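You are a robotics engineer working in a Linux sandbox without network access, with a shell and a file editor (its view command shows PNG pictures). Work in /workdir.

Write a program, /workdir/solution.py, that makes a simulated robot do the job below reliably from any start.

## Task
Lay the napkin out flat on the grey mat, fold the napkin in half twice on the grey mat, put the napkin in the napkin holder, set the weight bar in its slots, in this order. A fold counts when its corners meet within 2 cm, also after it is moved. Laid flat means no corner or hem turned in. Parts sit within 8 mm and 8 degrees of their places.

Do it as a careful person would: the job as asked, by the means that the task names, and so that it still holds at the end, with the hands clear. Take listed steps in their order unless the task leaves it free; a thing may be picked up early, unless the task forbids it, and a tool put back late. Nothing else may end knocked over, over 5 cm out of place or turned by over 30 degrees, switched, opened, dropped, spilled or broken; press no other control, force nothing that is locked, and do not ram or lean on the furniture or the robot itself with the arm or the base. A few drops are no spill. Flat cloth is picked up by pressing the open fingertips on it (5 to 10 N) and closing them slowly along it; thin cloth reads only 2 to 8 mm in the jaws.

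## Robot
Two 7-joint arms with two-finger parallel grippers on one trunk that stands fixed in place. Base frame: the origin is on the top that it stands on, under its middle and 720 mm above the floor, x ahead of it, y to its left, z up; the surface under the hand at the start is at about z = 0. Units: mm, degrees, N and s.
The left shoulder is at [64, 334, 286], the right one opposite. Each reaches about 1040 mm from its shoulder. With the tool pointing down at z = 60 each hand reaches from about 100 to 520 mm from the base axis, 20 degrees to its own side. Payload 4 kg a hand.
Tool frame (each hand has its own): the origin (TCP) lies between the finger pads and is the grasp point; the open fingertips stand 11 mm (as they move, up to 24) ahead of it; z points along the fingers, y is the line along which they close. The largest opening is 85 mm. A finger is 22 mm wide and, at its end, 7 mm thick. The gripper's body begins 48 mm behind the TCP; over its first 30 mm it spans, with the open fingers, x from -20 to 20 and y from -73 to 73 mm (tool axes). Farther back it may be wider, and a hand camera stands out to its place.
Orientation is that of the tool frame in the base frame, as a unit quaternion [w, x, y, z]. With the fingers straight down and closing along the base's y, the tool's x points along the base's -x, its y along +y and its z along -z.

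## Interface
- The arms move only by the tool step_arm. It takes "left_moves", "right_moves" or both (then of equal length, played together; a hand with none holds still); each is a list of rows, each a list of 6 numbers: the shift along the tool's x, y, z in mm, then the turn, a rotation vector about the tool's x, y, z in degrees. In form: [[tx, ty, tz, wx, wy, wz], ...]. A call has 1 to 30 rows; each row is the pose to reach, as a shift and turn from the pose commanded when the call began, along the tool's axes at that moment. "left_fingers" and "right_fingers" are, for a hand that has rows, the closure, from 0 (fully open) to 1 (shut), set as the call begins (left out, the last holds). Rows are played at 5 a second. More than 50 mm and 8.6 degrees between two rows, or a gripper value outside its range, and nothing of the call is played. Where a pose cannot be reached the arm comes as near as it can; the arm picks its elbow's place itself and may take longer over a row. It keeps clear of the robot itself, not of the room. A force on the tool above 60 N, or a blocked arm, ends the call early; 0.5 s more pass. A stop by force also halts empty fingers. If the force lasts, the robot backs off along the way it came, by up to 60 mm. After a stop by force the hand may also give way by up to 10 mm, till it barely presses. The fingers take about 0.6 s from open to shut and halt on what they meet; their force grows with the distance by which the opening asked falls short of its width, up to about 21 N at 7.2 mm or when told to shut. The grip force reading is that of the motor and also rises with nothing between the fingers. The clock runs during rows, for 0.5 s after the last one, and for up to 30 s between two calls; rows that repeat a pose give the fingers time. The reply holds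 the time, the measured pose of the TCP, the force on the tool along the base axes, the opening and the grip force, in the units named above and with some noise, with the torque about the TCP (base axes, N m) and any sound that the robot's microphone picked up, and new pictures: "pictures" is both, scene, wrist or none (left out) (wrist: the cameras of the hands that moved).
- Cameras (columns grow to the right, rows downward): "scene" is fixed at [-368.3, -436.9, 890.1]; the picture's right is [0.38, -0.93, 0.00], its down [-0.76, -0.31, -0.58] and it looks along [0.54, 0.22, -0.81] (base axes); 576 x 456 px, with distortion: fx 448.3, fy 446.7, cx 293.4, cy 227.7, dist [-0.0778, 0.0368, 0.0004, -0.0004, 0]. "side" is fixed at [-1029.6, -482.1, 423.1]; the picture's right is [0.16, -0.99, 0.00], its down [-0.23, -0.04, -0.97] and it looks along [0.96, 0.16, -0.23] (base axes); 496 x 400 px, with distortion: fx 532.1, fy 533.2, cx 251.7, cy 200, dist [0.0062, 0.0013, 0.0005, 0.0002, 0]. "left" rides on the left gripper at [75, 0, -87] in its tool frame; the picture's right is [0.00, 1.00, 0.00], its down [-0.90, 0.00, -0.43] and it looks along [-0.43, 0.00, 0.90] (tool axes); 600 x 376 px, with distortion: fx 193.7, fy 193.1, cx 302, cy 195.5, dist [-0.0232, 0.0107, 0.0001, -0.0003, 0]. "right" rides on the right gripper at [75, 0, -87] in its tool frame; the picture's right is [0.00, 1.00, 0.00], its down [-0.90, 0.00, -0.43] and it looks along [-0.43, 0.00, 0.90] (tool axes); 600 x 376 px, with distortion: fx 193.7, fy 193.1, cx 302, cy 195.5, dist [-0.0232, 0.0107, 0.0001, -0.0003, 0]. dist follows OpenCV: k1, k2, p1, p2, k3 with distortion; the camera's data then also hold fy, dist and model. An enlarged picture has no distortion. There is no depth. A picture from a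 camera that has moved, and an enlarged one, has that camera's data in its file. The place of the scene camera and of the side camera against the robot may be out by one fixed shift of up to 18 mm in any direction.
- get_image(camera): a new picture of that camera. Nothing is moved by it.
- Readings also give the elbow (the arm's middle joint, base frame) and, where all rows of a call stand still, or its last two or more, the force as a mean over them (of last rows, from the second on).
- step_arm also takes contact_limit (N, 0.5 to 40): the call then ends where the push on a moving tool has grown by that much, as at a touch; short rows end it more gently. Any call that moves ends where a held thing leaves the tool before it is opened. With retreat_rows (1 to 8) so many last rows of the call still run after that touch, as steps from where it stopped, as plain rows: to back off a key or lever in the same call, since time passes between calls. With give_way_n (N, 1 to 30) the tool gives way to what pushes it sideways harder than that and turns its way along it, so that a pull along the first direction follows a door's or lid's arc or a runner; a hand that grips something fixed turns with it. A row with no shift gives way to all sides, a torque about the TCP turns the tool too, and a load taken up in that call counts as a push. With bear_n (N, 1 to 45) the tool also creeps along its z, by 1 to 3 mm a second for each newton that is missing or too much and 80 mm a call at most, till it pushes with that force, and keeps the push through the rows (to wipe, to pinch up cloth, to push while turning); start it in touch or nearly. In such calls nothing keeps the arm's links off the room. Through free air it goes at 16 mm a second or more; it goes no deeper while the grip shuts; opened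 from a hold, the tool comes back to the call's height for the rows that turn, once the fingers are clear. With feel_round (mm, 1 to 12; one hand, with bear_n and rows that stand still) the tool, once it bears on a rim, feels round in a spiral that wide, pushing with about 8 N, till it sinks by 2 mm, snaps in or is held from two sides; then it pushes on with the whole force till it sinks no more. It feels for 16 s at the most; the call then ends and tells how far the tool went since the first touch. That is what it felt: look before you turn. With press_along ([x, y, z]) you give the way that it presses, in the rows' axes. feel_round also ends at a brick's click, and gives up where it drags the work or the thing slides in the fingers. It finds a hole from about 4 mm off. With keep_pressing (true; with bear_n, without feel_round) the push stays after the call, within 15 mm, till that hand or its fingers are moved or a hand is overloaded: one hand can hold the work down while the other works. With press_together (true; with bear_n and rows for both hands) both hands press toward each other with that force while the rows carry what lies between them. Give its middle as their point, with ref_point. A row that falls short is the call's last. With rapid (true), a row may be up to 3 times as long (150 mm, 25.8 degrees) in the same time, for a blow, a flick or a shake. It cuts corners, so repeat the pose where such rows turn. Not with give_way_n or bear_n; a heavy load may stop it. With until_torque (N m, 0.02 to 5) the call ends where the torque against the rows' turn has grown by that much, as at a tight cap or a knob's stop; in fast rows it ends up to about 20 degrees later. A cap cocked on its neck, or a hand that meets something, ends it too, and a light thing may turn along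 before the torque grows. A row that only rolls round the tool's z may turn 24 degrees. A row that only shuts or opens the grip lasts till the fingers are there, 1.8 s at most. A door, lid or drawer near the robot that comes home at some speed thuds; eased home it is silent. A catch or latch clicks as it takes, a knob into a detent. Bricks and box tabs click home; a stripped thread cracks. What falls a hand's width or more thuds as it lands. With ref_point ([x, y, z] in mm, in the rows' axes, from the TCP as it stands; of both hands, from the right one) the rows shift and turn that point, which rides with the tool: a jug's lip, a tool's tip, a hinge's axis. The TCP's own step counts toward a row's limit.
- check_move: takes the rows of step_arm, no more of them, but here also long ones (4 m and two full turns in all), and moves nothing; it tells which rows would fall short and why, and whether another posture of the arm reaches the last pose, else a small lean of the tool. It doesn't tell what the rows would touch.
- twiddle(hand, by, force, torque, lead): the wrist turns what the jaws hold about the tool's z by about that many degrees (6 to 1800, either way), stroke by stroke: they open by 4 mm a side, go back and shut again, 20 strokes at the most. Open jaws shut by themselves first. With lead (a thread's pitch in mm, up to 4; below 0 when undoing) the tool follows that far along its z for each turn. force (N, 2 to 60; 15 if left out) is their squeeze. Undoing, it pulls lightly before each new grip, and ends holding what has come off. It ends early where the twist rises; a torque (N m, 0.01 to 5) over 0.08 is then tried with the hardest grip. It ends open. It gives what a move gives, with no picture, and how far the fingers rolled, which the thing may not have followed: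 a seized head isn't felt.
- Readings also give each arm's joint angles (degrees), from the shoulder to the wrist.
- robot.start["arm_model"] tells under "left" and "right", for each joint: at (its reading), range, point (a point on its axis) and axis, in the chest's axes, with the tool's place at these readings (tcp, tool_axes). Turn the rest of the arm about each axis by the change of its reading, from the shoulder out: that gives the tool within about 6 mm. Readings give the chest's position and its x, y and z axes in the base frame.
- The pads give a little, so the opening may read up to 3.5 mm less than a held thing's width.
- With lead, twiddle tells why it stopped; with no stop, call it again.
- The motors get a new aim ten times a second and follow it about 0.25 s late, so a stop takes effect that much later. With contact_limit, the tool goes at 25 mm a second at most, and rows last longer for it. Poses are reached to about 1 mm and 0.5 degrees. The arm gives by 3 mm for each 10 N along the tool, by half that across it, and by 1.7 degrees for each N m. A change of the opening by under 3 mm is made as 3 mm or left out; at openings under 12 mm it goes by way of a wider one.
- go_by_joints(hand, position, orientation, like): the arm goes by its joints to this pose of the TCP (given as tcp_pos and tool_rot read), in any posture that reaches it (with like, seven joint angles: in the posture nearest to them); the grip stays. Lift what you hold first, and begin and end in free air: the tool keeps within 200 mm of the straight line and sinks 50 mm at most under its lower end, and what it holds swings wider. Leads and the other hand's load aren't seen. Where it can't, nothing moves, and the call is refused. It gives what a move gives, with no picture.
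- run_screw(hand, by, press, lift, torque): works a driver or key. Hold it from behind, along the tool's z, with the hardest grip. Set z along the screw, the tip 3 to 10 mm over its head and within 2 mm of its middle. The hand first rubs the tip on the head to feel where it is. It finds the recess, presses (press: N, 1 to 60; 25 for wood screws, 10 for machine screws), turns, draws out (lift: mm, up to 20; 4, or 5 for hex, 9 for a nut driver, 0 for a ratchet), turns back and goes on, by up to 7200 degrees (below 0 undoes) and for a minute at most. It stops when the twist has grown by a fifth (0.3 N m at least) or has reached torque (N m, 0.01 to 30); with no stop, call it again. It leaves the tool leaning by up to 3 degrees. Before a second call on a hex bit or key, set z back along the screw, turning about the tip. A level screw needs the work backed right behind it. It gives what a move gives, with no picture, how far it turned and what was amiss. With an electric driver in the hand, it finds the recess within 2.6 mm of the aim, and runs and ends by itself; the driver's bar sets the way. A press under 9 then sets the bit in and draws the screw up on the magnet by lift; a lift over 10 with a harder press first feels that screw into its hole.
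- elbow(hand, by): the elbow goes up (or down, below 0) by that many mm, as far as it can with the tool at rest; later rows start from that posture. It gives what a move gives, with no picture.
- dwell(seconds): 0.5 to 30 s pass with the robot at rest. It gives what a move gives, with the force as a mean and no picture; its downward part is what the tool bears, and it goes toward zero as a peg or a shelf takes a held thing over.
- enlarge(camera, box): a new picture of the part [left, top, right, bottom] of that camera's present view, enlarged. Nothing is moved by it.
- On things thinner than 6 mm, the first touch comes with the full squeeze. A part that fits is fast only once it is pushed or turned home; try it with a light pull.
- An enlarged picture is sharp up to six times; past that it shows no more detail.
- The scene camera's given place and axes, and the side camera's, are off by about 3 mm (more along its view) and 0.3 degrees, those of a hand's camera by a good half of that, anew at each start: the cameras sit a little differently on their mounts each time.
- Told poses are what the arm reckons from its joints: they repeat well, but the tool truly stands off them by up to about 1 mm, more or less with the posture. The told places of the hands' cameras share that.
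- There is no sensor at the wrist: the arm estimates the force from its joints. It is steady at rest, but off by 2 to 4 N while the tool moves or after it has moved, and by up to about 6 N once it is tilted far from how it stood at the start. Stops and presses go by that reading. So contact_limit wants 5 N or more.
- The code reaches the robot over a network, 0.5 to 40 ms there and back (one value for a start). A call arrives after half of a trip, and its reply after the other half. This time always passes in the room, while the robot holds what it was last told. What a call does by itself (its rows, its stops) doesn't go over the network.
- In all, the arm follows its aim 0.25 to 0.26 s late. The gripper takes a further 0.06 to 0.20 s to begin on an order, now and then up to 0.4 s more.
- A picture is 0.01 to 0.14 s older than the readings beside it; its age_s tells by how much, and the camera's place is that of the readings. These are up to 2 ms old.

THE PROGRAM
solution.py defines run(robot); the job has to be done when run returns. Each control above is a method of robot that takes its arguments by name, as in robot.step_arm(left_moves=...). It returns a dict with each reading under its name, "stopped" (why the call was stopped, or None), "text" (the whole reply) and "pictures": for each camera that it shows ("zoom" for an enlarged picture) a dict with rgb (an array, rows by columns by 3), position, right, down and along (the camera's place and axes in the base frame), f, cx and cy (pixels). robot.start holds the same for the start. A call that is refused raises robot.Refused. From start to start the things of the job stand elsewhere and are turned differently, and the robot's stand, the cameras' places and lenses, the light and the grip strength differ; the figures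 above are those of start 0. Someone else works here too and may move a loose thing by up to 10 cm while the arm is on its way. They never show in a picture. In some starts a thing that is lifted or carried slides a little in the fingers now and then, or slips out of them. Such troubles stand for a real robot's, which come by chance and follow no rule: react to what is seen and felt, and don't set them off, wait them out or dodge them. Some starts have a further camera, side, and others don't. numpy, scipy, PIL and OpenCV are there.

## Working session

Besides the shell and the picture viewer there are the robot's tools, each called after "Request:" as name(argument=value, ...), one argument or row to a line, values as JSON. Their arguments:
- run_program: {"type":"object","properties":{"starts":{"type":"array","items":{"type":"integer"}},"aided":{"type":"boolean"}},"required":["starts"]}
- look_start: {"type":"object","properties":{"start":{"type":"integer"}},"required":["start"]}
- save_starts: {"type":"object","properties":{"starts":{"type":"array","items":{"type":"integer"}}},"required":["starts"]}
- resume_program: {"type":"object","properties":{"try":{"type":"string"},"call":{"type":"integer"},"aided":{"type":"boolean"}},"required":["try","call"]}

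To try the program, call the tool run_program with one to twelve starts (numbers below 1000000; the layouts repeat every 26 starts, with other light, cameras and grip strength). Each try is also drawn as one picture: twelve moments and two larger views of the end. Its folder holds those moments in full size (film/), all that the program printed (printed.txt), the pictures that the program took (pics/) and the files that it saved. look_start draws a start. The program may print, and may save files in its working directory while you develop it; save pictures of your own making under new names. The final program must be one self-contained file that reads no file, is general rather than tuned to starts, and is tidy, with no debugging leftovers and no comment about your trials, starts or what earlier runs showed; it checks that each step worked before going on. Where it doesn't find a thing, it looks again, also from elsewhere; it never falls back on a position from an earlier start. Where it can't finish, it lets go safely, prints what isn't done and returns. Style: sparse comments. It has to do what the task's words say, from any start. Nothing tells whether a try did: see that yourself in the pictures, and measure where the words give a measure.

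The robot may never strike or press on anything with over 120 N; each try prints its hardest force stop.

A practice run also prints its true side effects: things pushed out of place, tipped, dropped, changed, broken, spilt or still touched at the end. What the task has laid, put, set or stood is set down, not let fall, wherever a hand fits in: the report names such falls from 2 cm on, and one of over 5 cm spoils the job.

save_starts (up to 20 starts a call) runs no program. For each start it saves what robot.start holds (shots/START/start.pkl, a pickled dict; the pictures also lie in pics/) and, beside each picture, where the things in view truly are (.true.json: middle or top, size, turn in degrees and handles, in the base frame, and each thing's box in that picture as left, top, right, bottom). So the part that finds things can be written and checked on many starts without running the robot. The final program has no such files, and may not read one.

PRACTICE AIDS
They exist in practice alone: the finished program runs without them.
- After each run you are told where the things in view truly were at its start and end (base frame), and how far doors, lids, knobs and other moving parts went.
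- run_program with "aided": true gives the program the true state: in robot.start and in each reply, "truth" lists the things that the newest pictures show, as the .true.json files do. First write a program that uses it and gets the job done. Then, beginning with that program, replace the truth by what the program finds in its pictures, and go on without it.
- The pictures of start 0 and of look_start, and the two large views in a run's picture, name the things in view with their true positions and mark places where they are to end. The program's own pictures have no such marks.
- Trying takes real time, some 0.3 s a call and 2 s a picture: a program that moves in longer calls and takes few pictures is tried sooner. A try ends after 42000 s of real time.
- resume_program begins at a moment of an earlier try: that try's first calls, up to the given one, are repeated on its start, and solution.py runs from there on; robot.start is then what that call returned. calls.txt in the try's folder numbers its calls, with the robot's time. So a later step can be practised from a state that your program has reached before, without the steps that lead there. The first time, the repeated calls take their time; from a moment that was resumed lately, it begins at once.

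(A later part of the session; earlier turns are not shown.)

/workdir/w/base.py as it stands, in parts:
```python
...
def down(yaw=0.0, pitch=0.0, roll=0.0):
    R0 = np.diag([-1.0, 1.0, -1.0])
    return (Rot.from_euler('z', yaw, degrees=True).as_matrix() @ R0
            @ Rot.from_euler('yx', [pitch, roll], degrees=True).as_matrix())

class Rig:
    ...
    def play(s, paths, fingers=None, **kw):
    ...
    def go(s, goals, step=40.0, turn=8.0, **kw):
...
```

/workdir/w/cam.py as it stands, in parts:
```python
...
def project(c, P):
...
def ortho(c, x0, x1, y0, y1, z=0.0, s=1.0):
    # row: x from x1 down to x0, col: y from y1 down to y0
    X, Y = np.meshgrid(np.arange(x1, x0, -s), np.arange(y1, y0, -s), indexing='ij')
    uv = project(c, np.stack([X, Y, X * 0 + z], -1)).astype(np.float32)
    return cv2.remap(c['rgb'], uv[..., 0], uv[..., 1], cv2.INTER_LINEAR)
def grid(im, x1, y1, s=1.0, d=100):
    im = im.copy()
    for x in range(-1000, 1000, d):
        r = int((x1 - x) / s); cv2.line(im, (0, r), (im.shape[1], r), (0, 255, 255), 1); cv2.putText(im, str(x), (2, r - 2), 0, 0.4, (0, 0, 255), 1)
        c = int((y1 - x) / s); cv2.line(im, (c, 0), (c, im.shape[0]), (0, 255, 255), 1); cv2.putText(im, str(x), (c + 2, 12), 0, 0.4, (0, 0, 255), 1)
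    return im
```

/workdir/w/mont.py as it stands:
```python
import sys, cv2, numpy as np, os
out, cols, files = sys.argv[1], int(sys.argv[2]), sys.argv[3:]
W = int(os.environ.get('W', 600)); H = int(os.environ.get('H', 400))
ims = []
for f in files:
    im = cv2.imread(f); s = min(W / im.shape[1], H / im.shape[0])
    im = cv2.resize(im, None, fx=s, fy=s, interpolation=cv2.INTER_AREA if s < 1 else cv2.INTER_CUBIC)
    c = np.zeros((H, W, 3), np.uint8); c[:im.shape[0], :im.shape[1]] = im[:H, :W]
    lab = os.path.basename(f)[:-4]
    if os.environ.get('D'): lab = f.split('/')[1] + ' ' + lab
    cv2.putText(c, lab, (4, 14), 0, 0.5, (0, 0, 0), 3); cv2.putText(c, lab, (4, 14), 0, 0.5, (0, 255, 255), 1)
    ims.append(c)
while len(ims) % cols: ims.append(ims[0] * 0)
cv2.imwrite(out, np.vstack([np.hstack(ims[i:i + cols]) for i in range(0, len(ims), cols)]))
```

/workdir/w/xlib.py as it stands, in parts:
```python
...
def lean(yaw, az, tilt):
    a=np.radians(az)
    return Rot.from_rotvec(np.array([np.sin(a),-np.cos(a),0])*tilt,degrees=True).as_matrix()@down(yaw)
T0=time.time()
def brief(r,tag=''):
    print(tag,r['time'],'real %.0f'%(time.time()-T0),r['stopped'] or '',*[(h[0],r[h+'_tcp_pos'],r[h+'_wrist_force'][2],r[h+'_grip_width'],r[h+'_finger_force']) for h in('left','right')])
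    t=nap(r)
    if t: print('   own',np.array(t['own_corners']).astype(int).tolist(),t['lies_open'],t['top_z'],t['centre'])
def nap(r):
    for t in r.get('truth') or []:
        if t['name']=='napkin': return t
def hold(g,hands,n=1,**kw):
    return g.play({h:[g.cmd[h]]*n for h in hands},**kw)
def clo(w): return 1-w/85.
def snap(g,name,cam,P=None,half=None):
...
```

View /workdir/w/a.png

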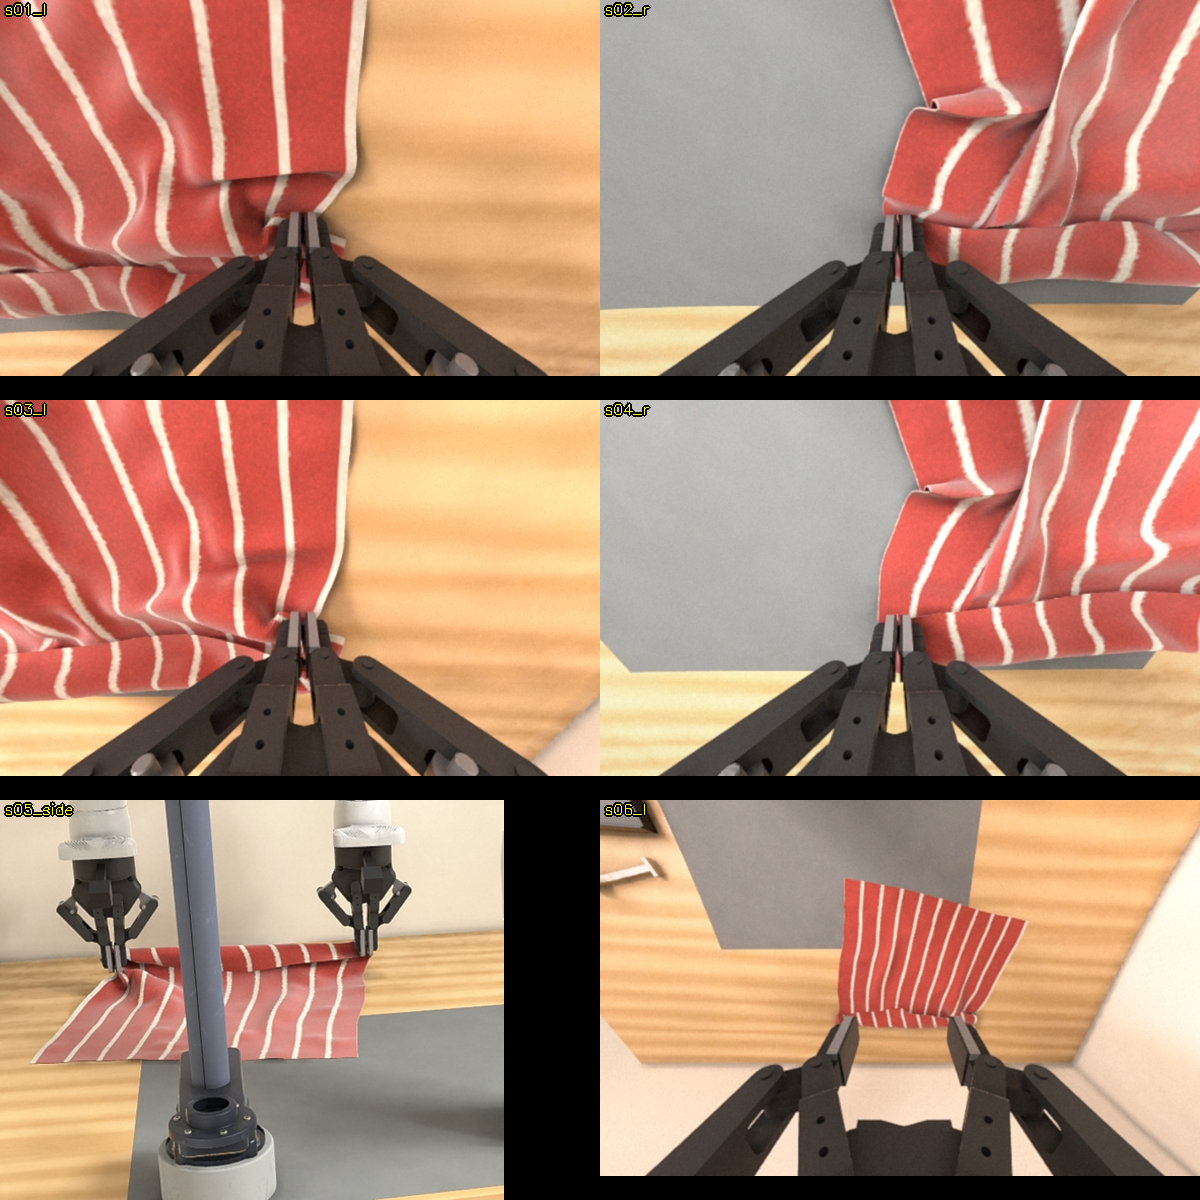

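```bash
cd /workdir; cat >> w/xlib.py <<'EOF'
def pinch2(g,goals,w=40,force=7):
    hs=list(goals)
    g.go({h:(np.array([p[0],p[1],60.]),R) for h,(p,R) in goals.items()},fingers={h:clo(w) for h in hs})
    r=g.go({h:(np.array([p[0],p[1],27.]),R) for h,(p,R) in goals.items()},step=20); brief(r,'above')
    r=hold(g,hs,4,bear_n=force); brief(r,'bear')
    r=hold(g,hs,2,bear_n=force,fingers={h:1 for h in hs}); brief(r,'close')
    return r
def unit(v): v=np.array(v,float); return v/np.linalg.norm(v)
def ang(v): return np.degrees(np.arctan2(v[1],v[0]))
def look(g,name,p=(330,-100,330),pitch=25):
    r=g.go({'left':(p,lean(0,180,pitch)),'right':((400,-480,250),down())},pictures='wrist'); brief(r,'look')
    c=r['pictures']['left']; snap.n+=1
    cv2.imwrite('s%02d_%s.png'%(snap.n,name),grid(ortho(c,-50,650,-450,300,0,1.25),650,300,1.25)[:,:,::-1])
    return r
EOF
cat > w/exp3.py <<'EOF'
def run(robot):
    g = Rig(robot)
    A,B=np.array([356,205.]),np.array([281,-158.])
    e=unit(A-B); n=np.array([e[1],-e[0]]); yaw=ang(n)
    g.go({'left':((400,200,200),down(yaw))})
    a=A-e*24+n*12; b=B+e*24+n*12
    g.go({'right':((*b,150),down(yaw))})
    pinch2(g,{'left':(a,down(yaw)),'right':(b,down(yaw))})
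    snap(g,'l','left'); snap(g,'r','right')
    d=np.linalg.norm(a-b)/2
    r=g.go({'left':((480,-100+d+20,250),down()),'right':((480,-100-d+20,250),down())},step=35); brief(r,'lift')
    r=g.go({'left':((460,-100+d,430),down()),'right':((460,-100-d,430),down())},step=35); brief(r,'lift')
    snap(g,'side','side',(450,-100,250),330)
    r=g.go({'left':((480,-100+d,340),down()),'right':((480,-100-d,340),down())},step=35); brief(r,'touch')
    snap(g,'side','side',(450,-100,250),330)
    R=lean(0,180,20)
    r=g.go({'left':((330,-100+d,150),R),'right':((330,-100-d,150),R)},step=30); brief(r,'lay')
    snap(g,'scene','scene',(350,-100,50),330)
    R=lean(0,180,35)
    r=g.go({'left':((200,-100+d,50),R),'right':((200,-100-d,50),R)},step=30); brief(r,'lay')
    r=g.go({'left':((140,-100+d,32),R),'right':((140,-100-d,32),R)},step=20); brief(r,'lay')
    snap(g,'l','left'); snap(g,'r','right')
    r=hold(g,['left','right'],3,fingers={'left':0.45,'right':0.45}); brief(r,'open')
    r=g.go({'left':((200,-100+d,130),R),'right':((200,-100-d,130),R)}); brief(r,'up')
    snap(g,'l','left'); snap(g,'r','right')
    r=g.go({'left':((300,-100+d,230),R),'right':((350,-400,230),down())})
    look(g,'top')
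EOF
cat w/base.py w/cam.py w/xlib.py w/exp3.py > solution.py; tail -3 runs/005_start15/calls.txt
```

```text
17 23.8 s step_arm
18 26.9 s step_arm
19 26.9 s get_image
```

Request:
resume_program(
  try="runs/005_start15",
  call=19,
  aided=true,
)

```text
start 15: the program crashed; ended at 48 s after 10 calls; force stops 0; side effects: nh napkin is still touched; picture: runs/006_start15/film.png
truly, at the start (base frame, mm): napkin middle [253.0, -35.0, 11.0], its own corners [[91.0, 86.0, 1.0], [154.0, -182.0, 1.0], [311.0, -185.0, 3.0], [283.0, 127.0, 2.0]], 54% lying open; grey mat top [182.0, -180.0, 0.0], turned -90.0 degrees; napkin holder top [100.0, -580.0, 4.0], turned -90.0 degrees; weight bar middle [294.0, -616.0, 17.0], turned -77.0 degrees
truly, at the end (base frame, mm): napkin middle [486.0, -97.0, 254.0], its own corners [[445.0, 61.0, 389.0], [448.0, -266.0, 394.0], [498.0, -281.0, 80.0], [509.0, 76.0, 83.0]], 14% lying open; grey mat top [182.0, -180.0, 0.0], turned -90.0 degrees; napkin holder top [100.0, -580.0, 4.0], turned -90.0 degrees; weight bar middle [294.0, -616.0, 17.0], turned -77.0 degrees
above 36.2 real 99  ('l', [363.8, 178.4, 26.4], -1.1, 40.3, 0.0) ('r', [295.7, -136.5, 28.2], 1.7, 40.9, 0.1)
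   own [[356, 205, 1], [281, -158, 1], [567, -212, 15], [604, 123, 3]] 0.77 26.0 [484.0, -13.0, 4.0]
bear 38.0 real 103  ('l', [364.3, 178.7, 23.5], 6.9, 40.3, 0.6) ('r', [296.0, -136.3, 24.1], 1.6, 40.9, 0.1)
   own [[356, 205, 0], [281, -158, 1], [566, -211, 15], [604, 123, 3]] 0.77 26.0 [484.0, -13.0, 4.0]
close 43.7 real 125  ('l', [364.1, 173.2, 25.8], 5.7, 2.0, 21.6) ('r', [297.6, -132.8, 25.3], 9.1, 3.9, 7.4)
   own [[354, 189, 1], [290, -145, 0], [556, -213, 15], [616, 118, 3]] 0.74 26.0 [482.0, -13.0, 4.0]
lift 46.0 real 135  ('l', [479.9, 78.7, 245.3], -1.0, 2.0, 21.4) ('r', [478.3, -236.6, 246.2], 0.6, 3.9, 8.0)
   own [[466, 82, 206], [464, -245, 214], [594, -244, 13], [577, 87, 2]] 0.33 232.0 [532.0, -73.0, 92.0]
lift 47.9 real 142  ('l', [459.5, 58.0, 428.6], -1.2, 2.5, 22.0) ('r', [459.7, -257.6, 429.5], 0.4, 2.0, 22.1)
   own [[445, 61, 389], [448, -266, 394], [498, -281, 80], [509, 76, 83]] 0.14 416.0 [486.0, -97.0, 254.0]
Traceback (most recent call last):
  File "solution.py", line 149, in run
    snap(g,'side','side',(450,-100,250),330)
    ~~~~^^^^^^^^^^^^^^^^^^^^^^^^^^^^^^^^^^^^
  File "solution.py", line 108, in snap
    c=g.r.start['pictures'][cam]
      ~~~~~~~~~~~~~~~~~~~~~^^^^^
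KeyError: 'side'
```

```bash
cd /workdir; d=$(ls -d runs/* | tail -1); W=500 H=380 python3 w/mont.py w/a.png 3 $d/s??_*.png
```

```text
(no output)
```

View /workdir/w/a.png

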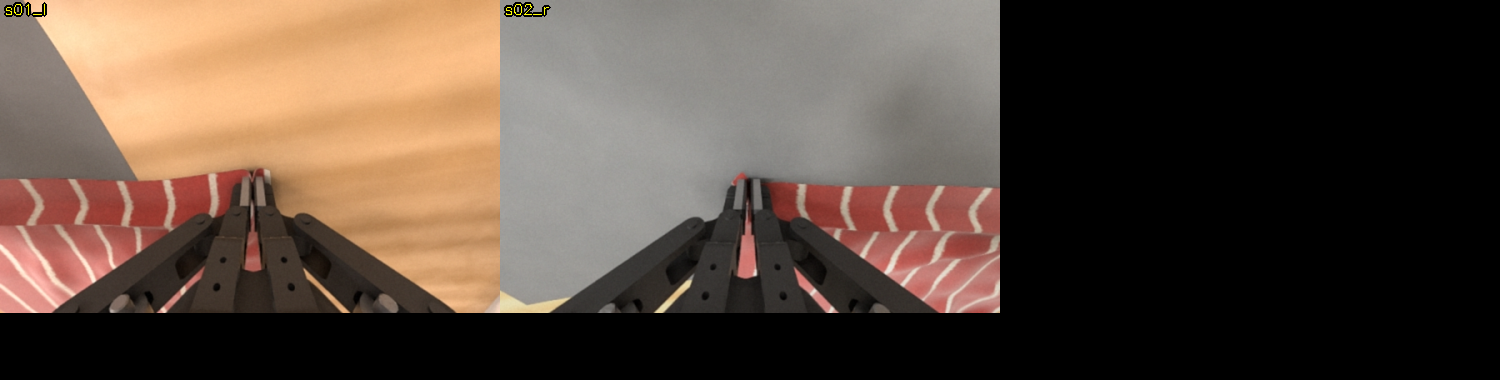

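```bash
cd /workdir; cat runs/006_start15/calls.txt | tail -12; python3 - <<'EOF'
s=open('w/xlib.py').read()
s=s.replace("c=g.r.start['pictures'][cam]\n","c=CAMS.setdefault(cam,None) or g.r.get_image(camera=cam)['pictures'][cam]; CAMS[cam]=c\n")
s=s.replace("T0=time.time()","T0=time.time(); CAMS={}")
open('w/xlib.py','w').write(s)
s=open('w/exp3.py').read()
i=s.index("    A,B="); j=s.index("    snap(g,'side'")
s=s[:i]+"    d=158\n"+s[j:]
open('w/exp4.py','w').write(s)
EOF
cat w/base.py w/cam.py w/xlib.py w/exp4.py > solution.py; cat w/exp4.py | head -8
```

```text
18 26.9 s step_arm
19 26.9 s get_image
20 29.0 s step_arm
21 32.4 s step_arm
22 34.5 s step_arm
23 36.2 s step_arm
24 38.0 s step_arm
25 43.7 s step_arm
26 43.7 s get_image
27 43.7 s get_image
28 46.0 s step_arm
29 47.9 s step_arm
def run(robot):
    g = Rig(robot)
    d=158
    snap(g,'side','side',(450,-100,250),330)
    r=g.go({'left':((480,-100+d,340),down()),'right':((480,-100-d,340),down())},step=35); brief(r,'touch')
    snap(g,'side','side',(450,-100,250),330)
    R=lean(0,180,20)
    r=g.go({'left':((330,-100+d,150),R),'right':((330,-100-d,150),R)},step=30); brief(r,'lay')
```

Request:
resume_program(
  try="runs/006_start15",
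  call=29,
  aided=true,
)

```text
start 15: the program ran to its end; ended at 62 s after 17 calls; force stops 0; side effects: none; picture: runs/007_start15/film.png
truly, at the start (base frame, mm): napkin middle [253.0, -35.0, 11.0], its own corners [[91.0, 86.0, 1.0], [154.0, -182.0, 1.0], [311.0, -185.0, 3.0], [283.0, 127.0, 2.0]], 54% lying open; grey mat top [182.0, -180.0, 0.0], turned -90.0 degrees; napkin holder top [100.0, -580.0, 4.0], turned -90.0 degrees; weight bar middle [294.0, -616.0, 17.0], turned -77.0 degrees
truly, at the end (base frame, mm): napkin middle [294.0, -96.0, 1.0], its own corners [[106.0, 82.0, 1.0], [105.0, -269.0, 5.0], [469.0, -288.0, 9.0], [473.0, 82.0, 13.0]], 96% lying open; grey mat top [182.0, -180.0, 0.0], turned -90.0 degrees; napkin holder top [100.0, -580.0, 4.0], turned -90.0 degrees; weight bar middle [294.0, -616.0, 17.0], turned -77.0 degrees; napkin holder middle [100.0, -580.0, 21.0], turned -90.0 degrees
touch 49.0 real 51  ('l', [480.2, 58.0, 341.4], 0.0, 2.5, 21.2) ('r', [480.9, -258.8, 340.2], 1.7, 2.0, 21.8)
   own [[466, 62, 302], [469, -267, 305], [497, -279, 4], [515, 76, 1]] 0.12 329.0 [500.0, -95.0, 168.0]
lay 51.4 real 61  ('l', [334.1, 59.5, 151.8], -0.4, 2.5, 21.7) ('r', [330.2, -259.5, 151.4], 1.3, 2.0, 22.0)
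   own [[308, 59, 118], [307, -267, 122], [496, -277, 10], [510, 76, 12]] 0.48 142.0 [405.0, -95.0, 37.0]
lay 53.1 real 69  ('l', [201.6, 60.5, 50.3], -0.8, 2.5, 21.5) ('r', [200.8, -258.7, 52.0], 1.3, 2.0, 22.0)
   own [[168, 64, 25], [171, -266, 29], [497, -285, 10], [502, 75, 13]] 0.84 44.0 [339.0, -98.0, 6.0]
lay 54.4 real 74  ('l', [142.5, 60.4, 31.9], -1.2, 2.5, 22.1) ('r', [141.0, -259.0, 34.8], 0.0, 2.0, 21.6)
   own [[109, 61, 6], [111, -266, 12], [470, -288, 9], [475, 82, 13]] 0.94 26.0 [296.0, -96.0, 2.0]
open 57.2 real 83  ('l', [143.6, 55.9, 32.0], -1.3, 47.3, 0.1) ('r', [140.9, -254.2, 34.9], 0.8, 47.3, 0.0)
   own [[106, 82, 1], [105, -269, 5], [469, -288, 9], [473, 82, 13]] 0.96 17.0 [294.0, -96.0, 1.0]
up 58.6 real 84  ('l', [196.9, 69.1, 128.6], -1.4, 47.3, 0.0) ('r', [200.2, -265.0, 128.4], 0.9, 47.3, 0.1)
   own [[106, 82, 1], [105, -269, 5], [469, -288, 9], [473, 82, 13]] 0.96 17.0 [294.0, -96.0, 1.0]
look 62.0 real 87  ('l', [328.7, -102.4, 329.3], -1.3, 47.3, 0.0) ('r', [400.5, -481.2, 248.0], 0.8, 47.3, 0.1)
   own [[106, 82, 1], [105, -269, 5], [469, -288, 9], [473, 82, 13]] 0.96 17.0 [294.0, -96.0, 1.0]
```

```bash
cd /workdir; d=$(ls -d runs/* | tail -1); W=500 H=400 python3 w/mont.py w/a.png 3 $d/s??_*.png
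```

```text
(no output)
```

View /workdir/w/a.png

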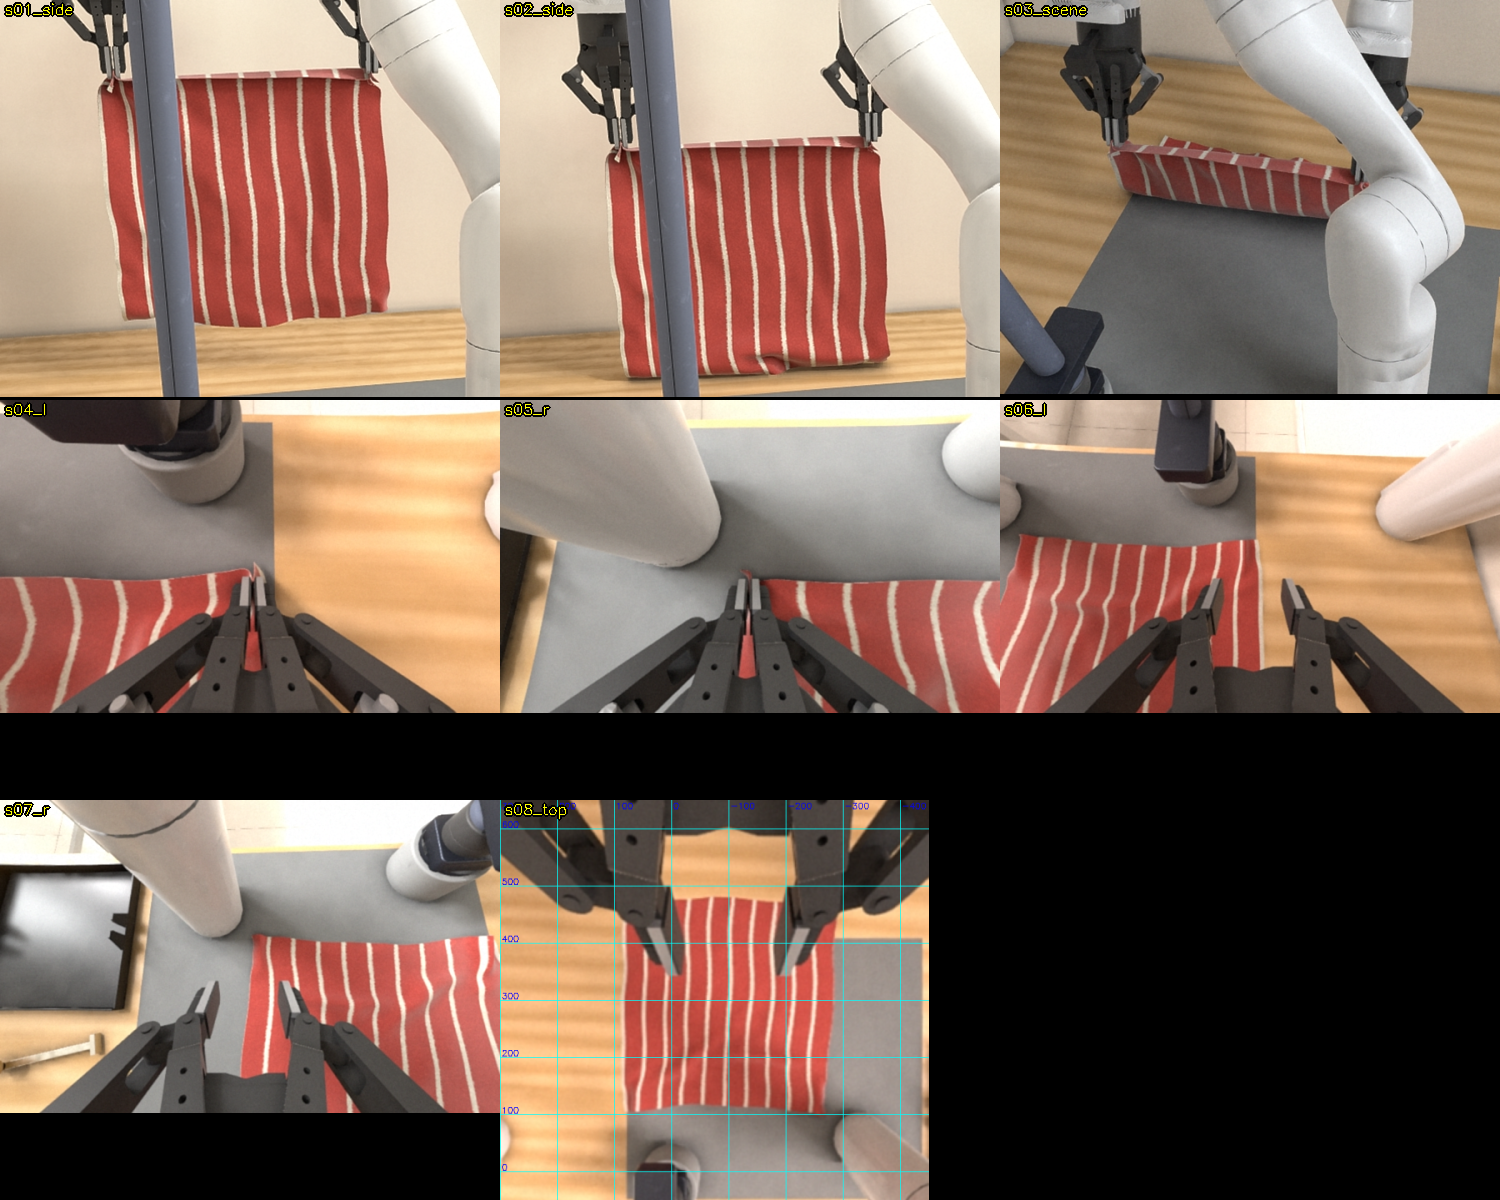

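```bash
cd /workdir; tail -2 runs/007_start15/calls.txt; cat >> w/xlib.py <<'EOF'
def pinch3(g,goals,w=30,force=7):
    "goals give the fingertips' place"
    hs=list(goals)
    at=lambda p,R,z:(np.array([p[0],p[1],z])-R[:,2]*24+[0,0,11*abs(R[2,0])],R)
    g.go({h:at(p,R,40) for h,(p,R) in goals.items()},fingers={h:clo(w) for h in hs})
    r=g.go({h:at(p,R,2) for h,(p,R) in goals.items()},step=20); brief(r,'above')
    r=hold(g,hs,4,bear_n=force); brief(r,'bear')
    r=hold(g,hs,2,bear_n=force,fingers={h:1 for h in hs}); brief(r,'close')
    return r
def tip(p,R): return (np.array(p,float)-R[:,2]*24,R)
def zoomw(g,name,hand,P,half=60):
    c=dict(g.r.get_image(camera=hand)['pictures'][hand])
    u,v=project(c,np.array(P,float)); d=np.linalg.norm(np.array(P)-c['position']); s=half*c['f']/d
    c=g.r.enlarge(camera=hand,box=[int(max(0,u-s)),int(max(0,v-s*.63)),int(min(600,u+s)),int(min(376,v+s*.63))])
    snap.n+=1
    cv2.imwrite('s%02d_%s.png'%(snap.n,name),c['pictures']['zoom']['rgb'][:,:,::-1])
EOF
cat > w/exp5.py <<'EOF'
def run(robot):
    g = Rig(robot)
    r=g.go({'left':((500,70,120),down()),'right':((500,-275,120),down())},fingers={'left':0,'right':0})
    zoomw(g,'farL','left',(455,60,0),90); zoomw(g,'farR','right',(455,-270,0),90)
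    A,B=np.array([473,82.]),np.array([469,-288.])
    a=A+[-6,-18]; b=B+[-6,18]
    pinch3(g,{'left':(a,down()),'right':(b,down())},w=30)
    snap(g,'l','left'); snap(g,'r','right')
    a2=np.array([106+10,82-22.]); b2=np.array([105+10,-269+5.])
    def P(t):
        th=np.pi*t; s=(1-np.cos(th))/2; s=0.5*s+0.5*t
        z=4+160*np.sin(th)**0.9+10*t
        R=lean(0,180,35*min(1,max(0,(t-0.3)/0.6)))
        return {h:tip((*(p+(q-p)*s),z),R) for h,p,q in(('left',a,a2),('right',b,b2))}
    for t0,t1 in((0,.5),(.5,.8),(.8,1)):
        ps=[P(t) for t in np.linspace(t0,t1,int((t1-t0)*24)+2)[1:]]
        r=g.play({h:[p[h] for p in ps] for h in('left','right')}); brief(r,'fold')
        snap(g,'side','side',(280,-100,80),260)
    snap(g,'l','left'); snap(g,'r','right')
    r=hold(g,['left','right'],3,fingers={'left':0.55,'right':0.55}); brief(r,'open')
    r=g.go({h:(g.cmd[h][0]+[40,0,90],None) for h in('left','right')}); brief(r,'up')
    snap(g,'l','left'); snap(g,'r','right')
    r=g.go({'left':((300,60,230),None),'right':((350,-400,230),down())})
    look(g,'top')
EOF
cat w/base.py w/cam.py w/xlib.py w/exp5.py > solution.py
```

```text
45 60.5 s step_arm
46 62.0 s step_arm
```

Request:
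resume_program(
  try="runs/007_start15",
  call=46,
  aided=true,
)

```text
start 15: the program ran to its end; ended at 89 s after 26 calls; force stops 0; side effects: none; picture: runs/008_start15/film.png
truly, at the start (base frame, mm): napkin middle [253.0, -35.0, 11.0], its own corners [[91.0, 86.0, 1.0], [154.0, -182.0, 1.0], [311.0, -185.0, 3.0], [283.0, 127.0, 2.0]], 54% lying open; grey mat top [182.0, -180.0, 0.0], turned -90.0 degrees; napkin holder top [100.0, -580.0, 4.0], turned -90.0 degrees; weight bar middle [294.0, -616.0, 17.0], turned -77.0 degrees
truly, at the end (base frame, mm): napkin middle [301.0, -98.0, 1.0], its own corners [[110.0, 90.0, 1.0], [119.0, -284.0, 3.0], [477.0, -283.0, 4.0], [476.0, 83.0, 1.0]], 96% lying open; grey mat top [182.0, -180.0, 0.0], turned -90.0 degrees; napkin holder top [100.0, -580.0, 4.0], turned -90.0 degrees; weight bar middle [294.0, -616.0, 17.0], turned -77.0 degrees; napkin holder middle [100.0, -580.0, 21.0], turned -90.0 degrees
above 68.3 real 56  ('l', [467.8, 64.5, 25.8], 0.2, 29.7, 0.1) ('r', [464.4, -270.5, 26.2], 3.5, 30.0, 0.1)
   own [[106, 82, 1], [105, -269, 5], [469, -290, 2], [476, 83, 1]] 0.96 17.0 [294.0, -96.0, 1.0]
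bear 69.6 real 59  ('l', [468.0, 63.8, 24.4], 7.1, 30.0, 0.4) ('r', [464.6, -270.2, 24.7], 6.6, 30.0, 1.0)
   own [[106, 82, 1], [105, -269, 5], [469, -290, 0], [476, 83, 0]] 0.96 17.0 [294.0, -96.0, 1.0]
close 75.3 real 76  ('l', [468.9, 63.4, 24.7], 6.5, 0.0, 18.4) ('r', [465.4, -269.8, 25.3], 7.1, 1.7, 1.3)
   own [[110, 87, 1], [119, -284, 3], [469, -276, 0], [476, 67, 0]] 0.94 14.0 [301.0, -99.0, 2.0]
fold 78.5 real 82  ('l', [296.1, 62.2, 189.8], -1.3, 0.0, 17.6) ('r', [293.0, -266.6, 191.3], -0.3, 0.8, 0.0)
   own [[110, 87, 1], [119, -284, 3], [477, -283, 4], [476, 83, 1]] 0.96 12.0 [301.0, -98.0, 1.0]
fold 80.6 real 85  ('l', [178.7, 60.2, 129.6], -1.9, 0.0, 18.0) ('r', [177.1, -265.0, 131.0], -0.3, 0.8, 0.2)
   own [[110, 87, 1], [119, -284, 3], [477, -283, 4], [476, 83, 1]] 0.96 12.0 [301.0, -98.0, 1.0]
fold 82.2 real 88  ('l', [127.9, 59.3, 31.8], -0.6, 0.0, 18.6) ('r', [127.0, -265.7, 32.4], 0.8, 0.8, 0.0)
   own [[110, 90, 1], [119, -284, 1], [477, -283, 4], [476, 83, 1]] 0.96 12.0 [301.0, -98.0, 1.0]
open 83.8 real 92  ('l', [127.9, 59.4, 32.0], -1.0, 38.1, 0.1) ('r', [127.9, -265.3, 32.8], -0.6, 38.1, 0.0)
   own [[110, 90, 1], [119, -284, 3], [477, -283, 4], [476, 83, 1]] 0.96 12.0 [301.0, -98.0, 1.0]
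up 84.9 real 94  ('l', [168.9, 59.4, 122.5], -1.5, 38.1, 0.0) ('r', [167.6, -264.6, 122.4], 0.3, 38.1, 0.1)
   own [[110, 90, 1], [119, -284, 3], [477, -283, 4], [476, 83, 1]] 0.96 12.0 [301.0, -98.0, 1.0]
look 88.7 real 98  ('l', [331.0, -100.0, 326.8], -0.3, 38.1, 0.0) ('r', [400.4, -480.0, 250.1], 0.9, 38.1, 0.1)
   own [[110, 90, 1], [119, -284, 3], [477, -283, 4], [476, 83, 1]] 0.96 12.0 [301.0, -98.0, 1.0]
```

```bash
cd /workdir; d=$(ls -d runs/* | tail -1); W=500 H=340 python3 w/mont.py w/a.png 3 $d/s??_*.png
```

```text
(no output)
```

View /workdir/w/a.png

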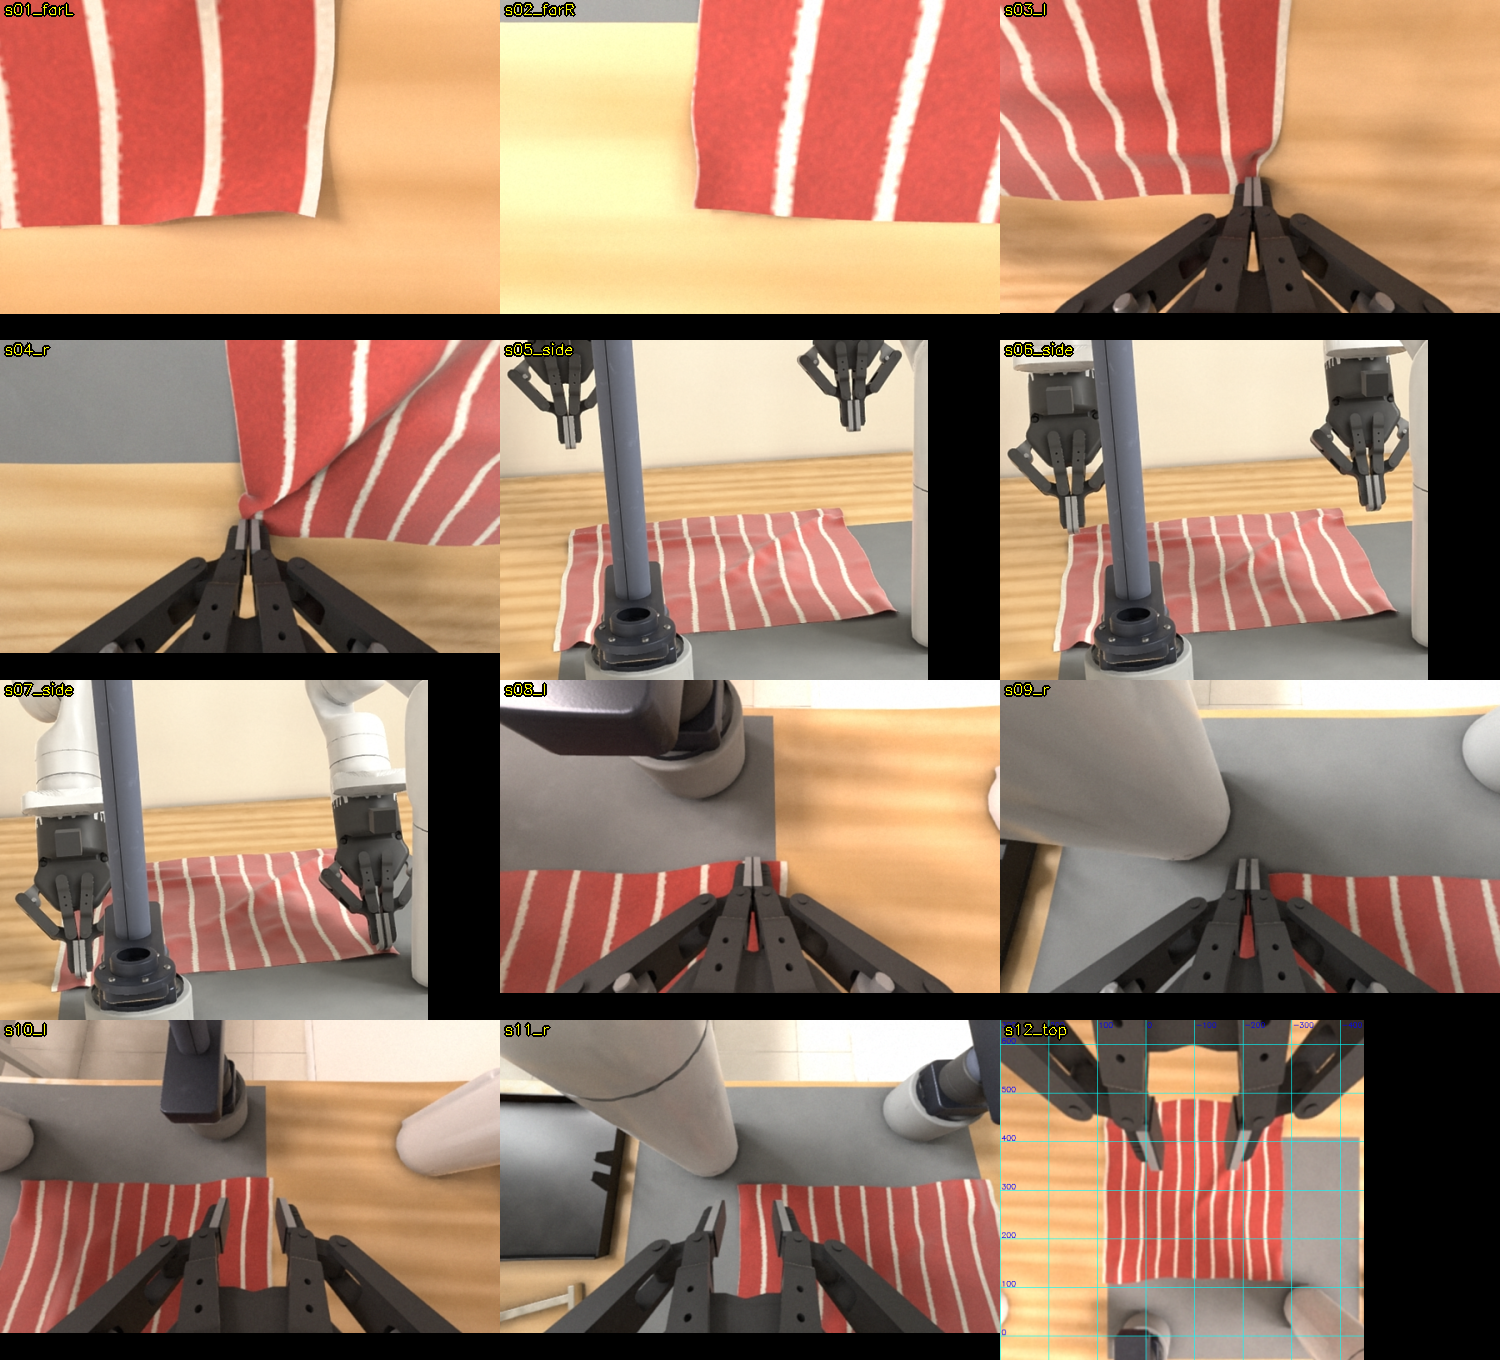

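```bash
cd /workdir
cat > w/exp6.py <<'EOF'
def run(robot):
    global brief
    loud=brief; brief=lambda *a:None
    g = Rig(robot)
    r=g.go({'left':((480,70,100),down()),'right':((480,-275,100),down())},fingers={'left':0.4,'right':0.4})
    for w,ins,along,force,tilt,yaw in [(40,12,24,7,0,0),(30,12,19,7,0,0),(40,6,24,7,0,0),(40,12,16,7,0,0),(50,12,29,7,0,0),(40,12,24,7,25,0),(40,12,24,4,0,0),(40,20,24,7,0,0),(40,24,12,7,0,90),(40,12,12,7,0,90),(40,20,20,7,0,45),(40,12,24,7,35,0)]:
        C=np.array(nap(r)['own_corners'])[:,:2]; A,B=C[3],C[2]
        a=A+[-ins,-along]; b=B+[-ins,along]
        yl,yr=(yaw,yaw) if yaw!=45 else (45,-45)
        r=pinch3(g,{'left':(a,lean(yl,180,tilt)),'right':(b,lean(yr,180,tilt))},w=w,force=force)
        w0=[r['left_grip_width'],r['right_grip_width']]; t=r['time']
        p={h:g.cmd[h][0].copy() for h in g.cmd}
        r=g.go({h:(p[h]+[0,0,50],None) for h in p},step=20)
        C2=np.array(nap(r)['own_corners'])
        print((w,ins,along,force,tilt,yaw),'w',w0,[r['left_grip_width'],r['right_grip_width']],'F',r['left_finger_force'],r['right_finger_force'],'rel',(C2[3]-r['left_tcp_pos']).round().tolist(),(C2[2]-r['right_tcp_pos']).round().tolist(),end=' ')
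        r=g.go({h:(p[h]+[0,0,6],None) for h in p},step=20)
        r=hold(g,list(p),2,fingers={h:clo(w+5) for h in p})
        r=g.go({h:(p[h]+[0,0,50],None) for h in p})
        C3=np.array(nap(r)['own_corners'])
        print('after',C3[3].astype(int).tolist(),C3[2].astype(int).tolist(),nap(r)['lies_open'])
    loud(r)
EOF
cat w/base.py w/cam.py w/xlib.py w/exp6.py > solution.py
```

```text
(no output)
```

Request:
resume_program(
  try="runs/007_start15",
  call=46,
  aided=true,
)

```text
start 15: the program ran to its end; ended at 226 s after 97 calls; force stops 0; side effects: none; picture: runs/009_start15/film.png
truly, at the start (base frame, mm): napkin middle [253.0, -35.0, 11.0], its own corners [[91.0, 86.0, 1.0], [154.0, -182.0, 1.0], [311.0, -185.0, 3.0], [283.0, 127.0, 2.0]], 54% lying open; grey mat top [182.0, -180.0, 0.0], turned -90.0 degrees; napkin holder top [100.0, -580.0, 4.0], turned -90.0 degrees; weight bar middle [294.0, -616.0, 17.0], turned -77.0 degrees
truly, at the end (base frame, mm): napkin middle [390.0, -94.0, 2.0], its own corners [[192.0, 87.0, 1.0], [223.0, -288.0, 3.0], [567.0, -266.0, 1.0], [533.0, 93.0, 1.0]], 90% lying open; grey mat top [182.0, -180.0, 0.0], turned -90.0 degrees; napkin holder top [100.0, -580.0, 4.0], turned -90.0 degrees; weight bar middle [294.0, -616.0, 17.0], turned -77.0 degrees; plate rack leaflet middle [404.0, 120.0, -172.0], turned -90.0 degrees; fittings case leaflet middle [404.0, -480.0, -172.0], turned -90.0 degrees
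(40, 12, 24, 7, 0, 0) w [6.7, 5.6] [5.3, 4.8] F 14.6 14.3 rel [12.0, 13.0, -37.0] [7.0, 0.0, -46.0] after [484, 71, 1] [477, -278, 1] 0.96
(30, 12, 19, 7, 0, 0) w [6.7, 3.6] [6.4, 3.6] F 6.2 6.9 rel [14.0, 9.0, -39.0] [14.0, -10.0, -38.0] after [486, 72, 1] [484, -281, 1] 0.96
(40, 6, 24, 7, 0, 0) w [5.9, 2.5] [5.6, 2.5] F 3.9 9.2 rel [7.0, 7.0, -37.0] [6.0, -6.0, -39.0] after [493, 70, 1] [489, -282, 1] 0.97
(40, 12, 16, 7, 0, 0) w [5.9, 5.3] [3.1, 3.1] F 21.9 21.6 rel [10.0, 6.0, -46.0] [21.0, -7.0, -40.0] after [498, 75, 1] [502, -266, 1] 0.96
(50, 12, 29, 7, 0, 0) w [2.5, 2.5] [2.5, 2.5] F 2.8 6.8 rel [4.0, 9.0, -35.0] [9.0, -8.0, -33.0] after [500, 73, 1] [504, -267, 1] 0.97
(40, 12, 24, 7, 25, 0) w [5.6, 5.3] [6.4, 3.9] F 4.5 2.6 rel [4.0, 8.0, -36.0] [8.0, -13.0, -35.0] after [509, 77, 1] [507, -265, 1] 0.97
(40, 12, 24, 4, 0, 0) w [4.8, 2.0] [4.5, 2.0] F 3.1 21.2 rel [11.0, 8.0, -37.0] [9.0, -12.0, -33.0] after [509, 81, 1] [514, -270, 1] 0.97
(40, 20, 24, 7, 0, 0) w [2.0, 2.0] [2.0, 2.0] F 22.0 22.6 rel [21.0, 8.0, -37.0] [19.0, -10.0, -34.0] after [517, 81, 1] [520, -267, 1] 0.96
(40, 24, 12, 7, 0, 90) w [1.7, 4.8] [1.7, 2.0] F 22.0 21.5 rel [17.0, 19.0, -20.0] [10.0, -19.0, -39.0] after [520, 91, 1] [535, -271, 1] 0.9
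(40, 12, 12, 7, 0, 90) w [2.0, 6.4] [2.0, 1.7] F 20.7 21.8 rel [1.0, 12.0, -24.0] [9.0, -12.0, -45.0] after [528, 96, 1] [555, -267, 1] 0.92
(40, 20, 20, 7, 0, 45) w [2.0, 4.8] [1.7, 2.5] F 2.9 21.8 rel [16.0, 22.0, -47.0] [18.0, -17.0, -19.0] after [533, 93, 1] [567, -266, 1] 0.9
stopped stopped in row 8 (right hand): the arm was blocked (hand on something outside); the commanded pose is now the measured one
stopped stopped in row 3 (right hand): the arm was blocked (hand on something outside); the commanded pose is now the measured one
(40, 12, 24, 7, 35, 0) w [0.0, 0.0] [0.0, 0.0] F 17.5 17.6 rel [11.0, 22.0, -90.0] [19.0, -25.0, -100.0] after [533, 93, 1] [567, -266, 1] 0.9
 226.4 real 489  ('l', [521.6, 71.2, 90.8], -1.1, 45.6, 0.1) ('r', [548.7, -240.8, 101.7], 0.3, 44.8, 0.1)
   own [[192, 87, 1], [223, -288, 3], [567, -266, 1], [533, 93, 1]] 0.9 17.0 [390.0, -94.0, 2.0]
```

```bash
cd /workdir
sed -i 's/a=A+\[-6,-18\]; b=B+\[-6,18\]/a=A+[-12,-24]; b=B+[-12,24]/; s/w=30)/w=40)/; /zoomw/d' w/exp5.py; sed -i "s/    snap(g,'l','left'); snap(g,'r','right')\n    a2/    a2/" w/exp5.py; python3 - <<'EOF'
s=open('/workdir/w/exp5.py').read()
s=s.replace("    snap(g,'l','left'); snap(g,'r','right')\n    a2","    a2").replace("a2=np.array([106+10,82-22.]); b2=np.array([105+10,-269+5.])","a2=np.array([106+12,82-24.]); b2=np.array([105+14,-269+9.])").replace("+10*t","+14*t")
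open('/workdir/w/exp5.py','w').write(s)
EOF
cat w/base.py w/cam.py w/xlib.py w/exp5.py > solution.py
```

```text
(no output)
```

Request:
resume_program(
  try="runs/007_start15",
  call=46,
  aided=true,
)

```text
start 15: the program crashed; ended at 76 s after 11 calls; force stops 0; side effects: nh napkin is still touched; picture: runs/010_start15/film.png
truly, at the start (base frame, mm): napkin middle [253.0, -35.0, 11.0], its own corners [[91.0, 86.0, 1.0], [154.0, -182.0, 1.0], [311.0, -185.0, 3.0], [283.0, 127.0, 2.0]], 54% lying open; grey mat top [182.0, -180.0, 0.0], turned -90.0 degrees; napkin holder top [100.0, -580.0, 4.0], turned -90.0 degrees; weight bar middle [294.0, -616.0, 17.0], turned -77.0 degrees
truly, at the end (base frame, mm): napkin middle [213.0, -49.0, 29.0], its own corners [[75.0, 101.0, 1.0], [145.0, -256.0, 3.0], [190.0, -159.0, 4.0], [232.0, 75.0, 148.0]], 42% lying open; grey mat top [182.0, -180.0, 0.0], turned -90.0 degrees; napkin holder top [100.0, -580.0, 4.0], turned -90.0 degrees; weight bar middle [294.0, -616.0, 17.0], turned -77.0 degrees; napkin holder middle [100.0, -580.0, 21.0], turned -90.0 degrees; plate rack leaflet middle [404.0, 120.0, -172.0], turned -90.0 degrees
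above 68.2 real 6  ('l', [461.5, 57.8, 25.8], -0.2, 40.3, 0.0) ('r', [459.1, -265.3, 26.1], 3.2, 39.5, 0.0)
   own [[106, 82, 1], [105, -269, 5], [469, -290, 2], [476, 83, 3]] 0.96 17.0 [294.0, -96.0, 1.0]
bear 69.5 real 10  ('l', [461.9, 57.8, 23.2], 6.9, 40.3, 0.7) ('r', [458.6, -264.7, 23.6], 6.8, 40.0, 0.8)
   own [[106, 82, 1], [105, -269, 5], [469, -291, 0], [476, 83, 0]] 0.96 17.0 [294.0, -96.0, 1.0]
close 72.0 real 18  ('l', [461.8, 48.4, 25.3], 8.7, 2.0, 21.2) ('r', [459.2, -256.4, 26.3], 8.0, 7.3, 17.9)
   own [[109, 89, 1], [113, -280, 3], [473, -268, 1], [465, 70, 1]] 0.92 19.0 [298.0, -97.0, 2.0]
fold 75.1 real 31  ('l', [295.0, 53.1, 191.9], -1.6, 2.5, 21.5) ('r', [291.7, -257.6, 192.4], 0.9, 6.7, 16.9)
   own [[111, 89, 1], [111, -279, 3], [288, -260, 147], [283, 66, 153]] 0.49 182.0 [234.0, -98.0, 63.0]
stopped stopped in row 3 (right hand): the held thing left the tool; the commanded pose is now the measured one
fold 76.1 real 37 stopped in row 3 (right hand): the held thing left the tool; the commanded pose is now the measured one ('l', [254.2, 68.9, 186.1], -0.9, 2.0, 21.9) ('r', [254.7, -269.4, 189.1], 1.3, 0.0, 0.1)
   own [[75, 101, 1], [145, -256, 3], [190, -159, 4], [232, 75, 148]] 0.42 178.0 [213.0, -49.0, 29.0]
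Traceback (most recent call last):
  File "solution.py", line 167, in run
    r=g.play({h:[p[h] for p in ps] for h in('left','right')}); brief(r,'fold')
  File "solution.py", line 35, in play
    s.last = s.r.step_arm(**args)
             ~~~~~~~~~~~~^^^^^^^^
Refused: row 1 steps farther than a row can; nothing moved
```

```bash
cd /workdir; d=$(ls -d runs/* | tail -1); W=440 H=300 python3 w/mont.py w/a.png 3 $d/s??_*.png
```

```text
(no output)
```

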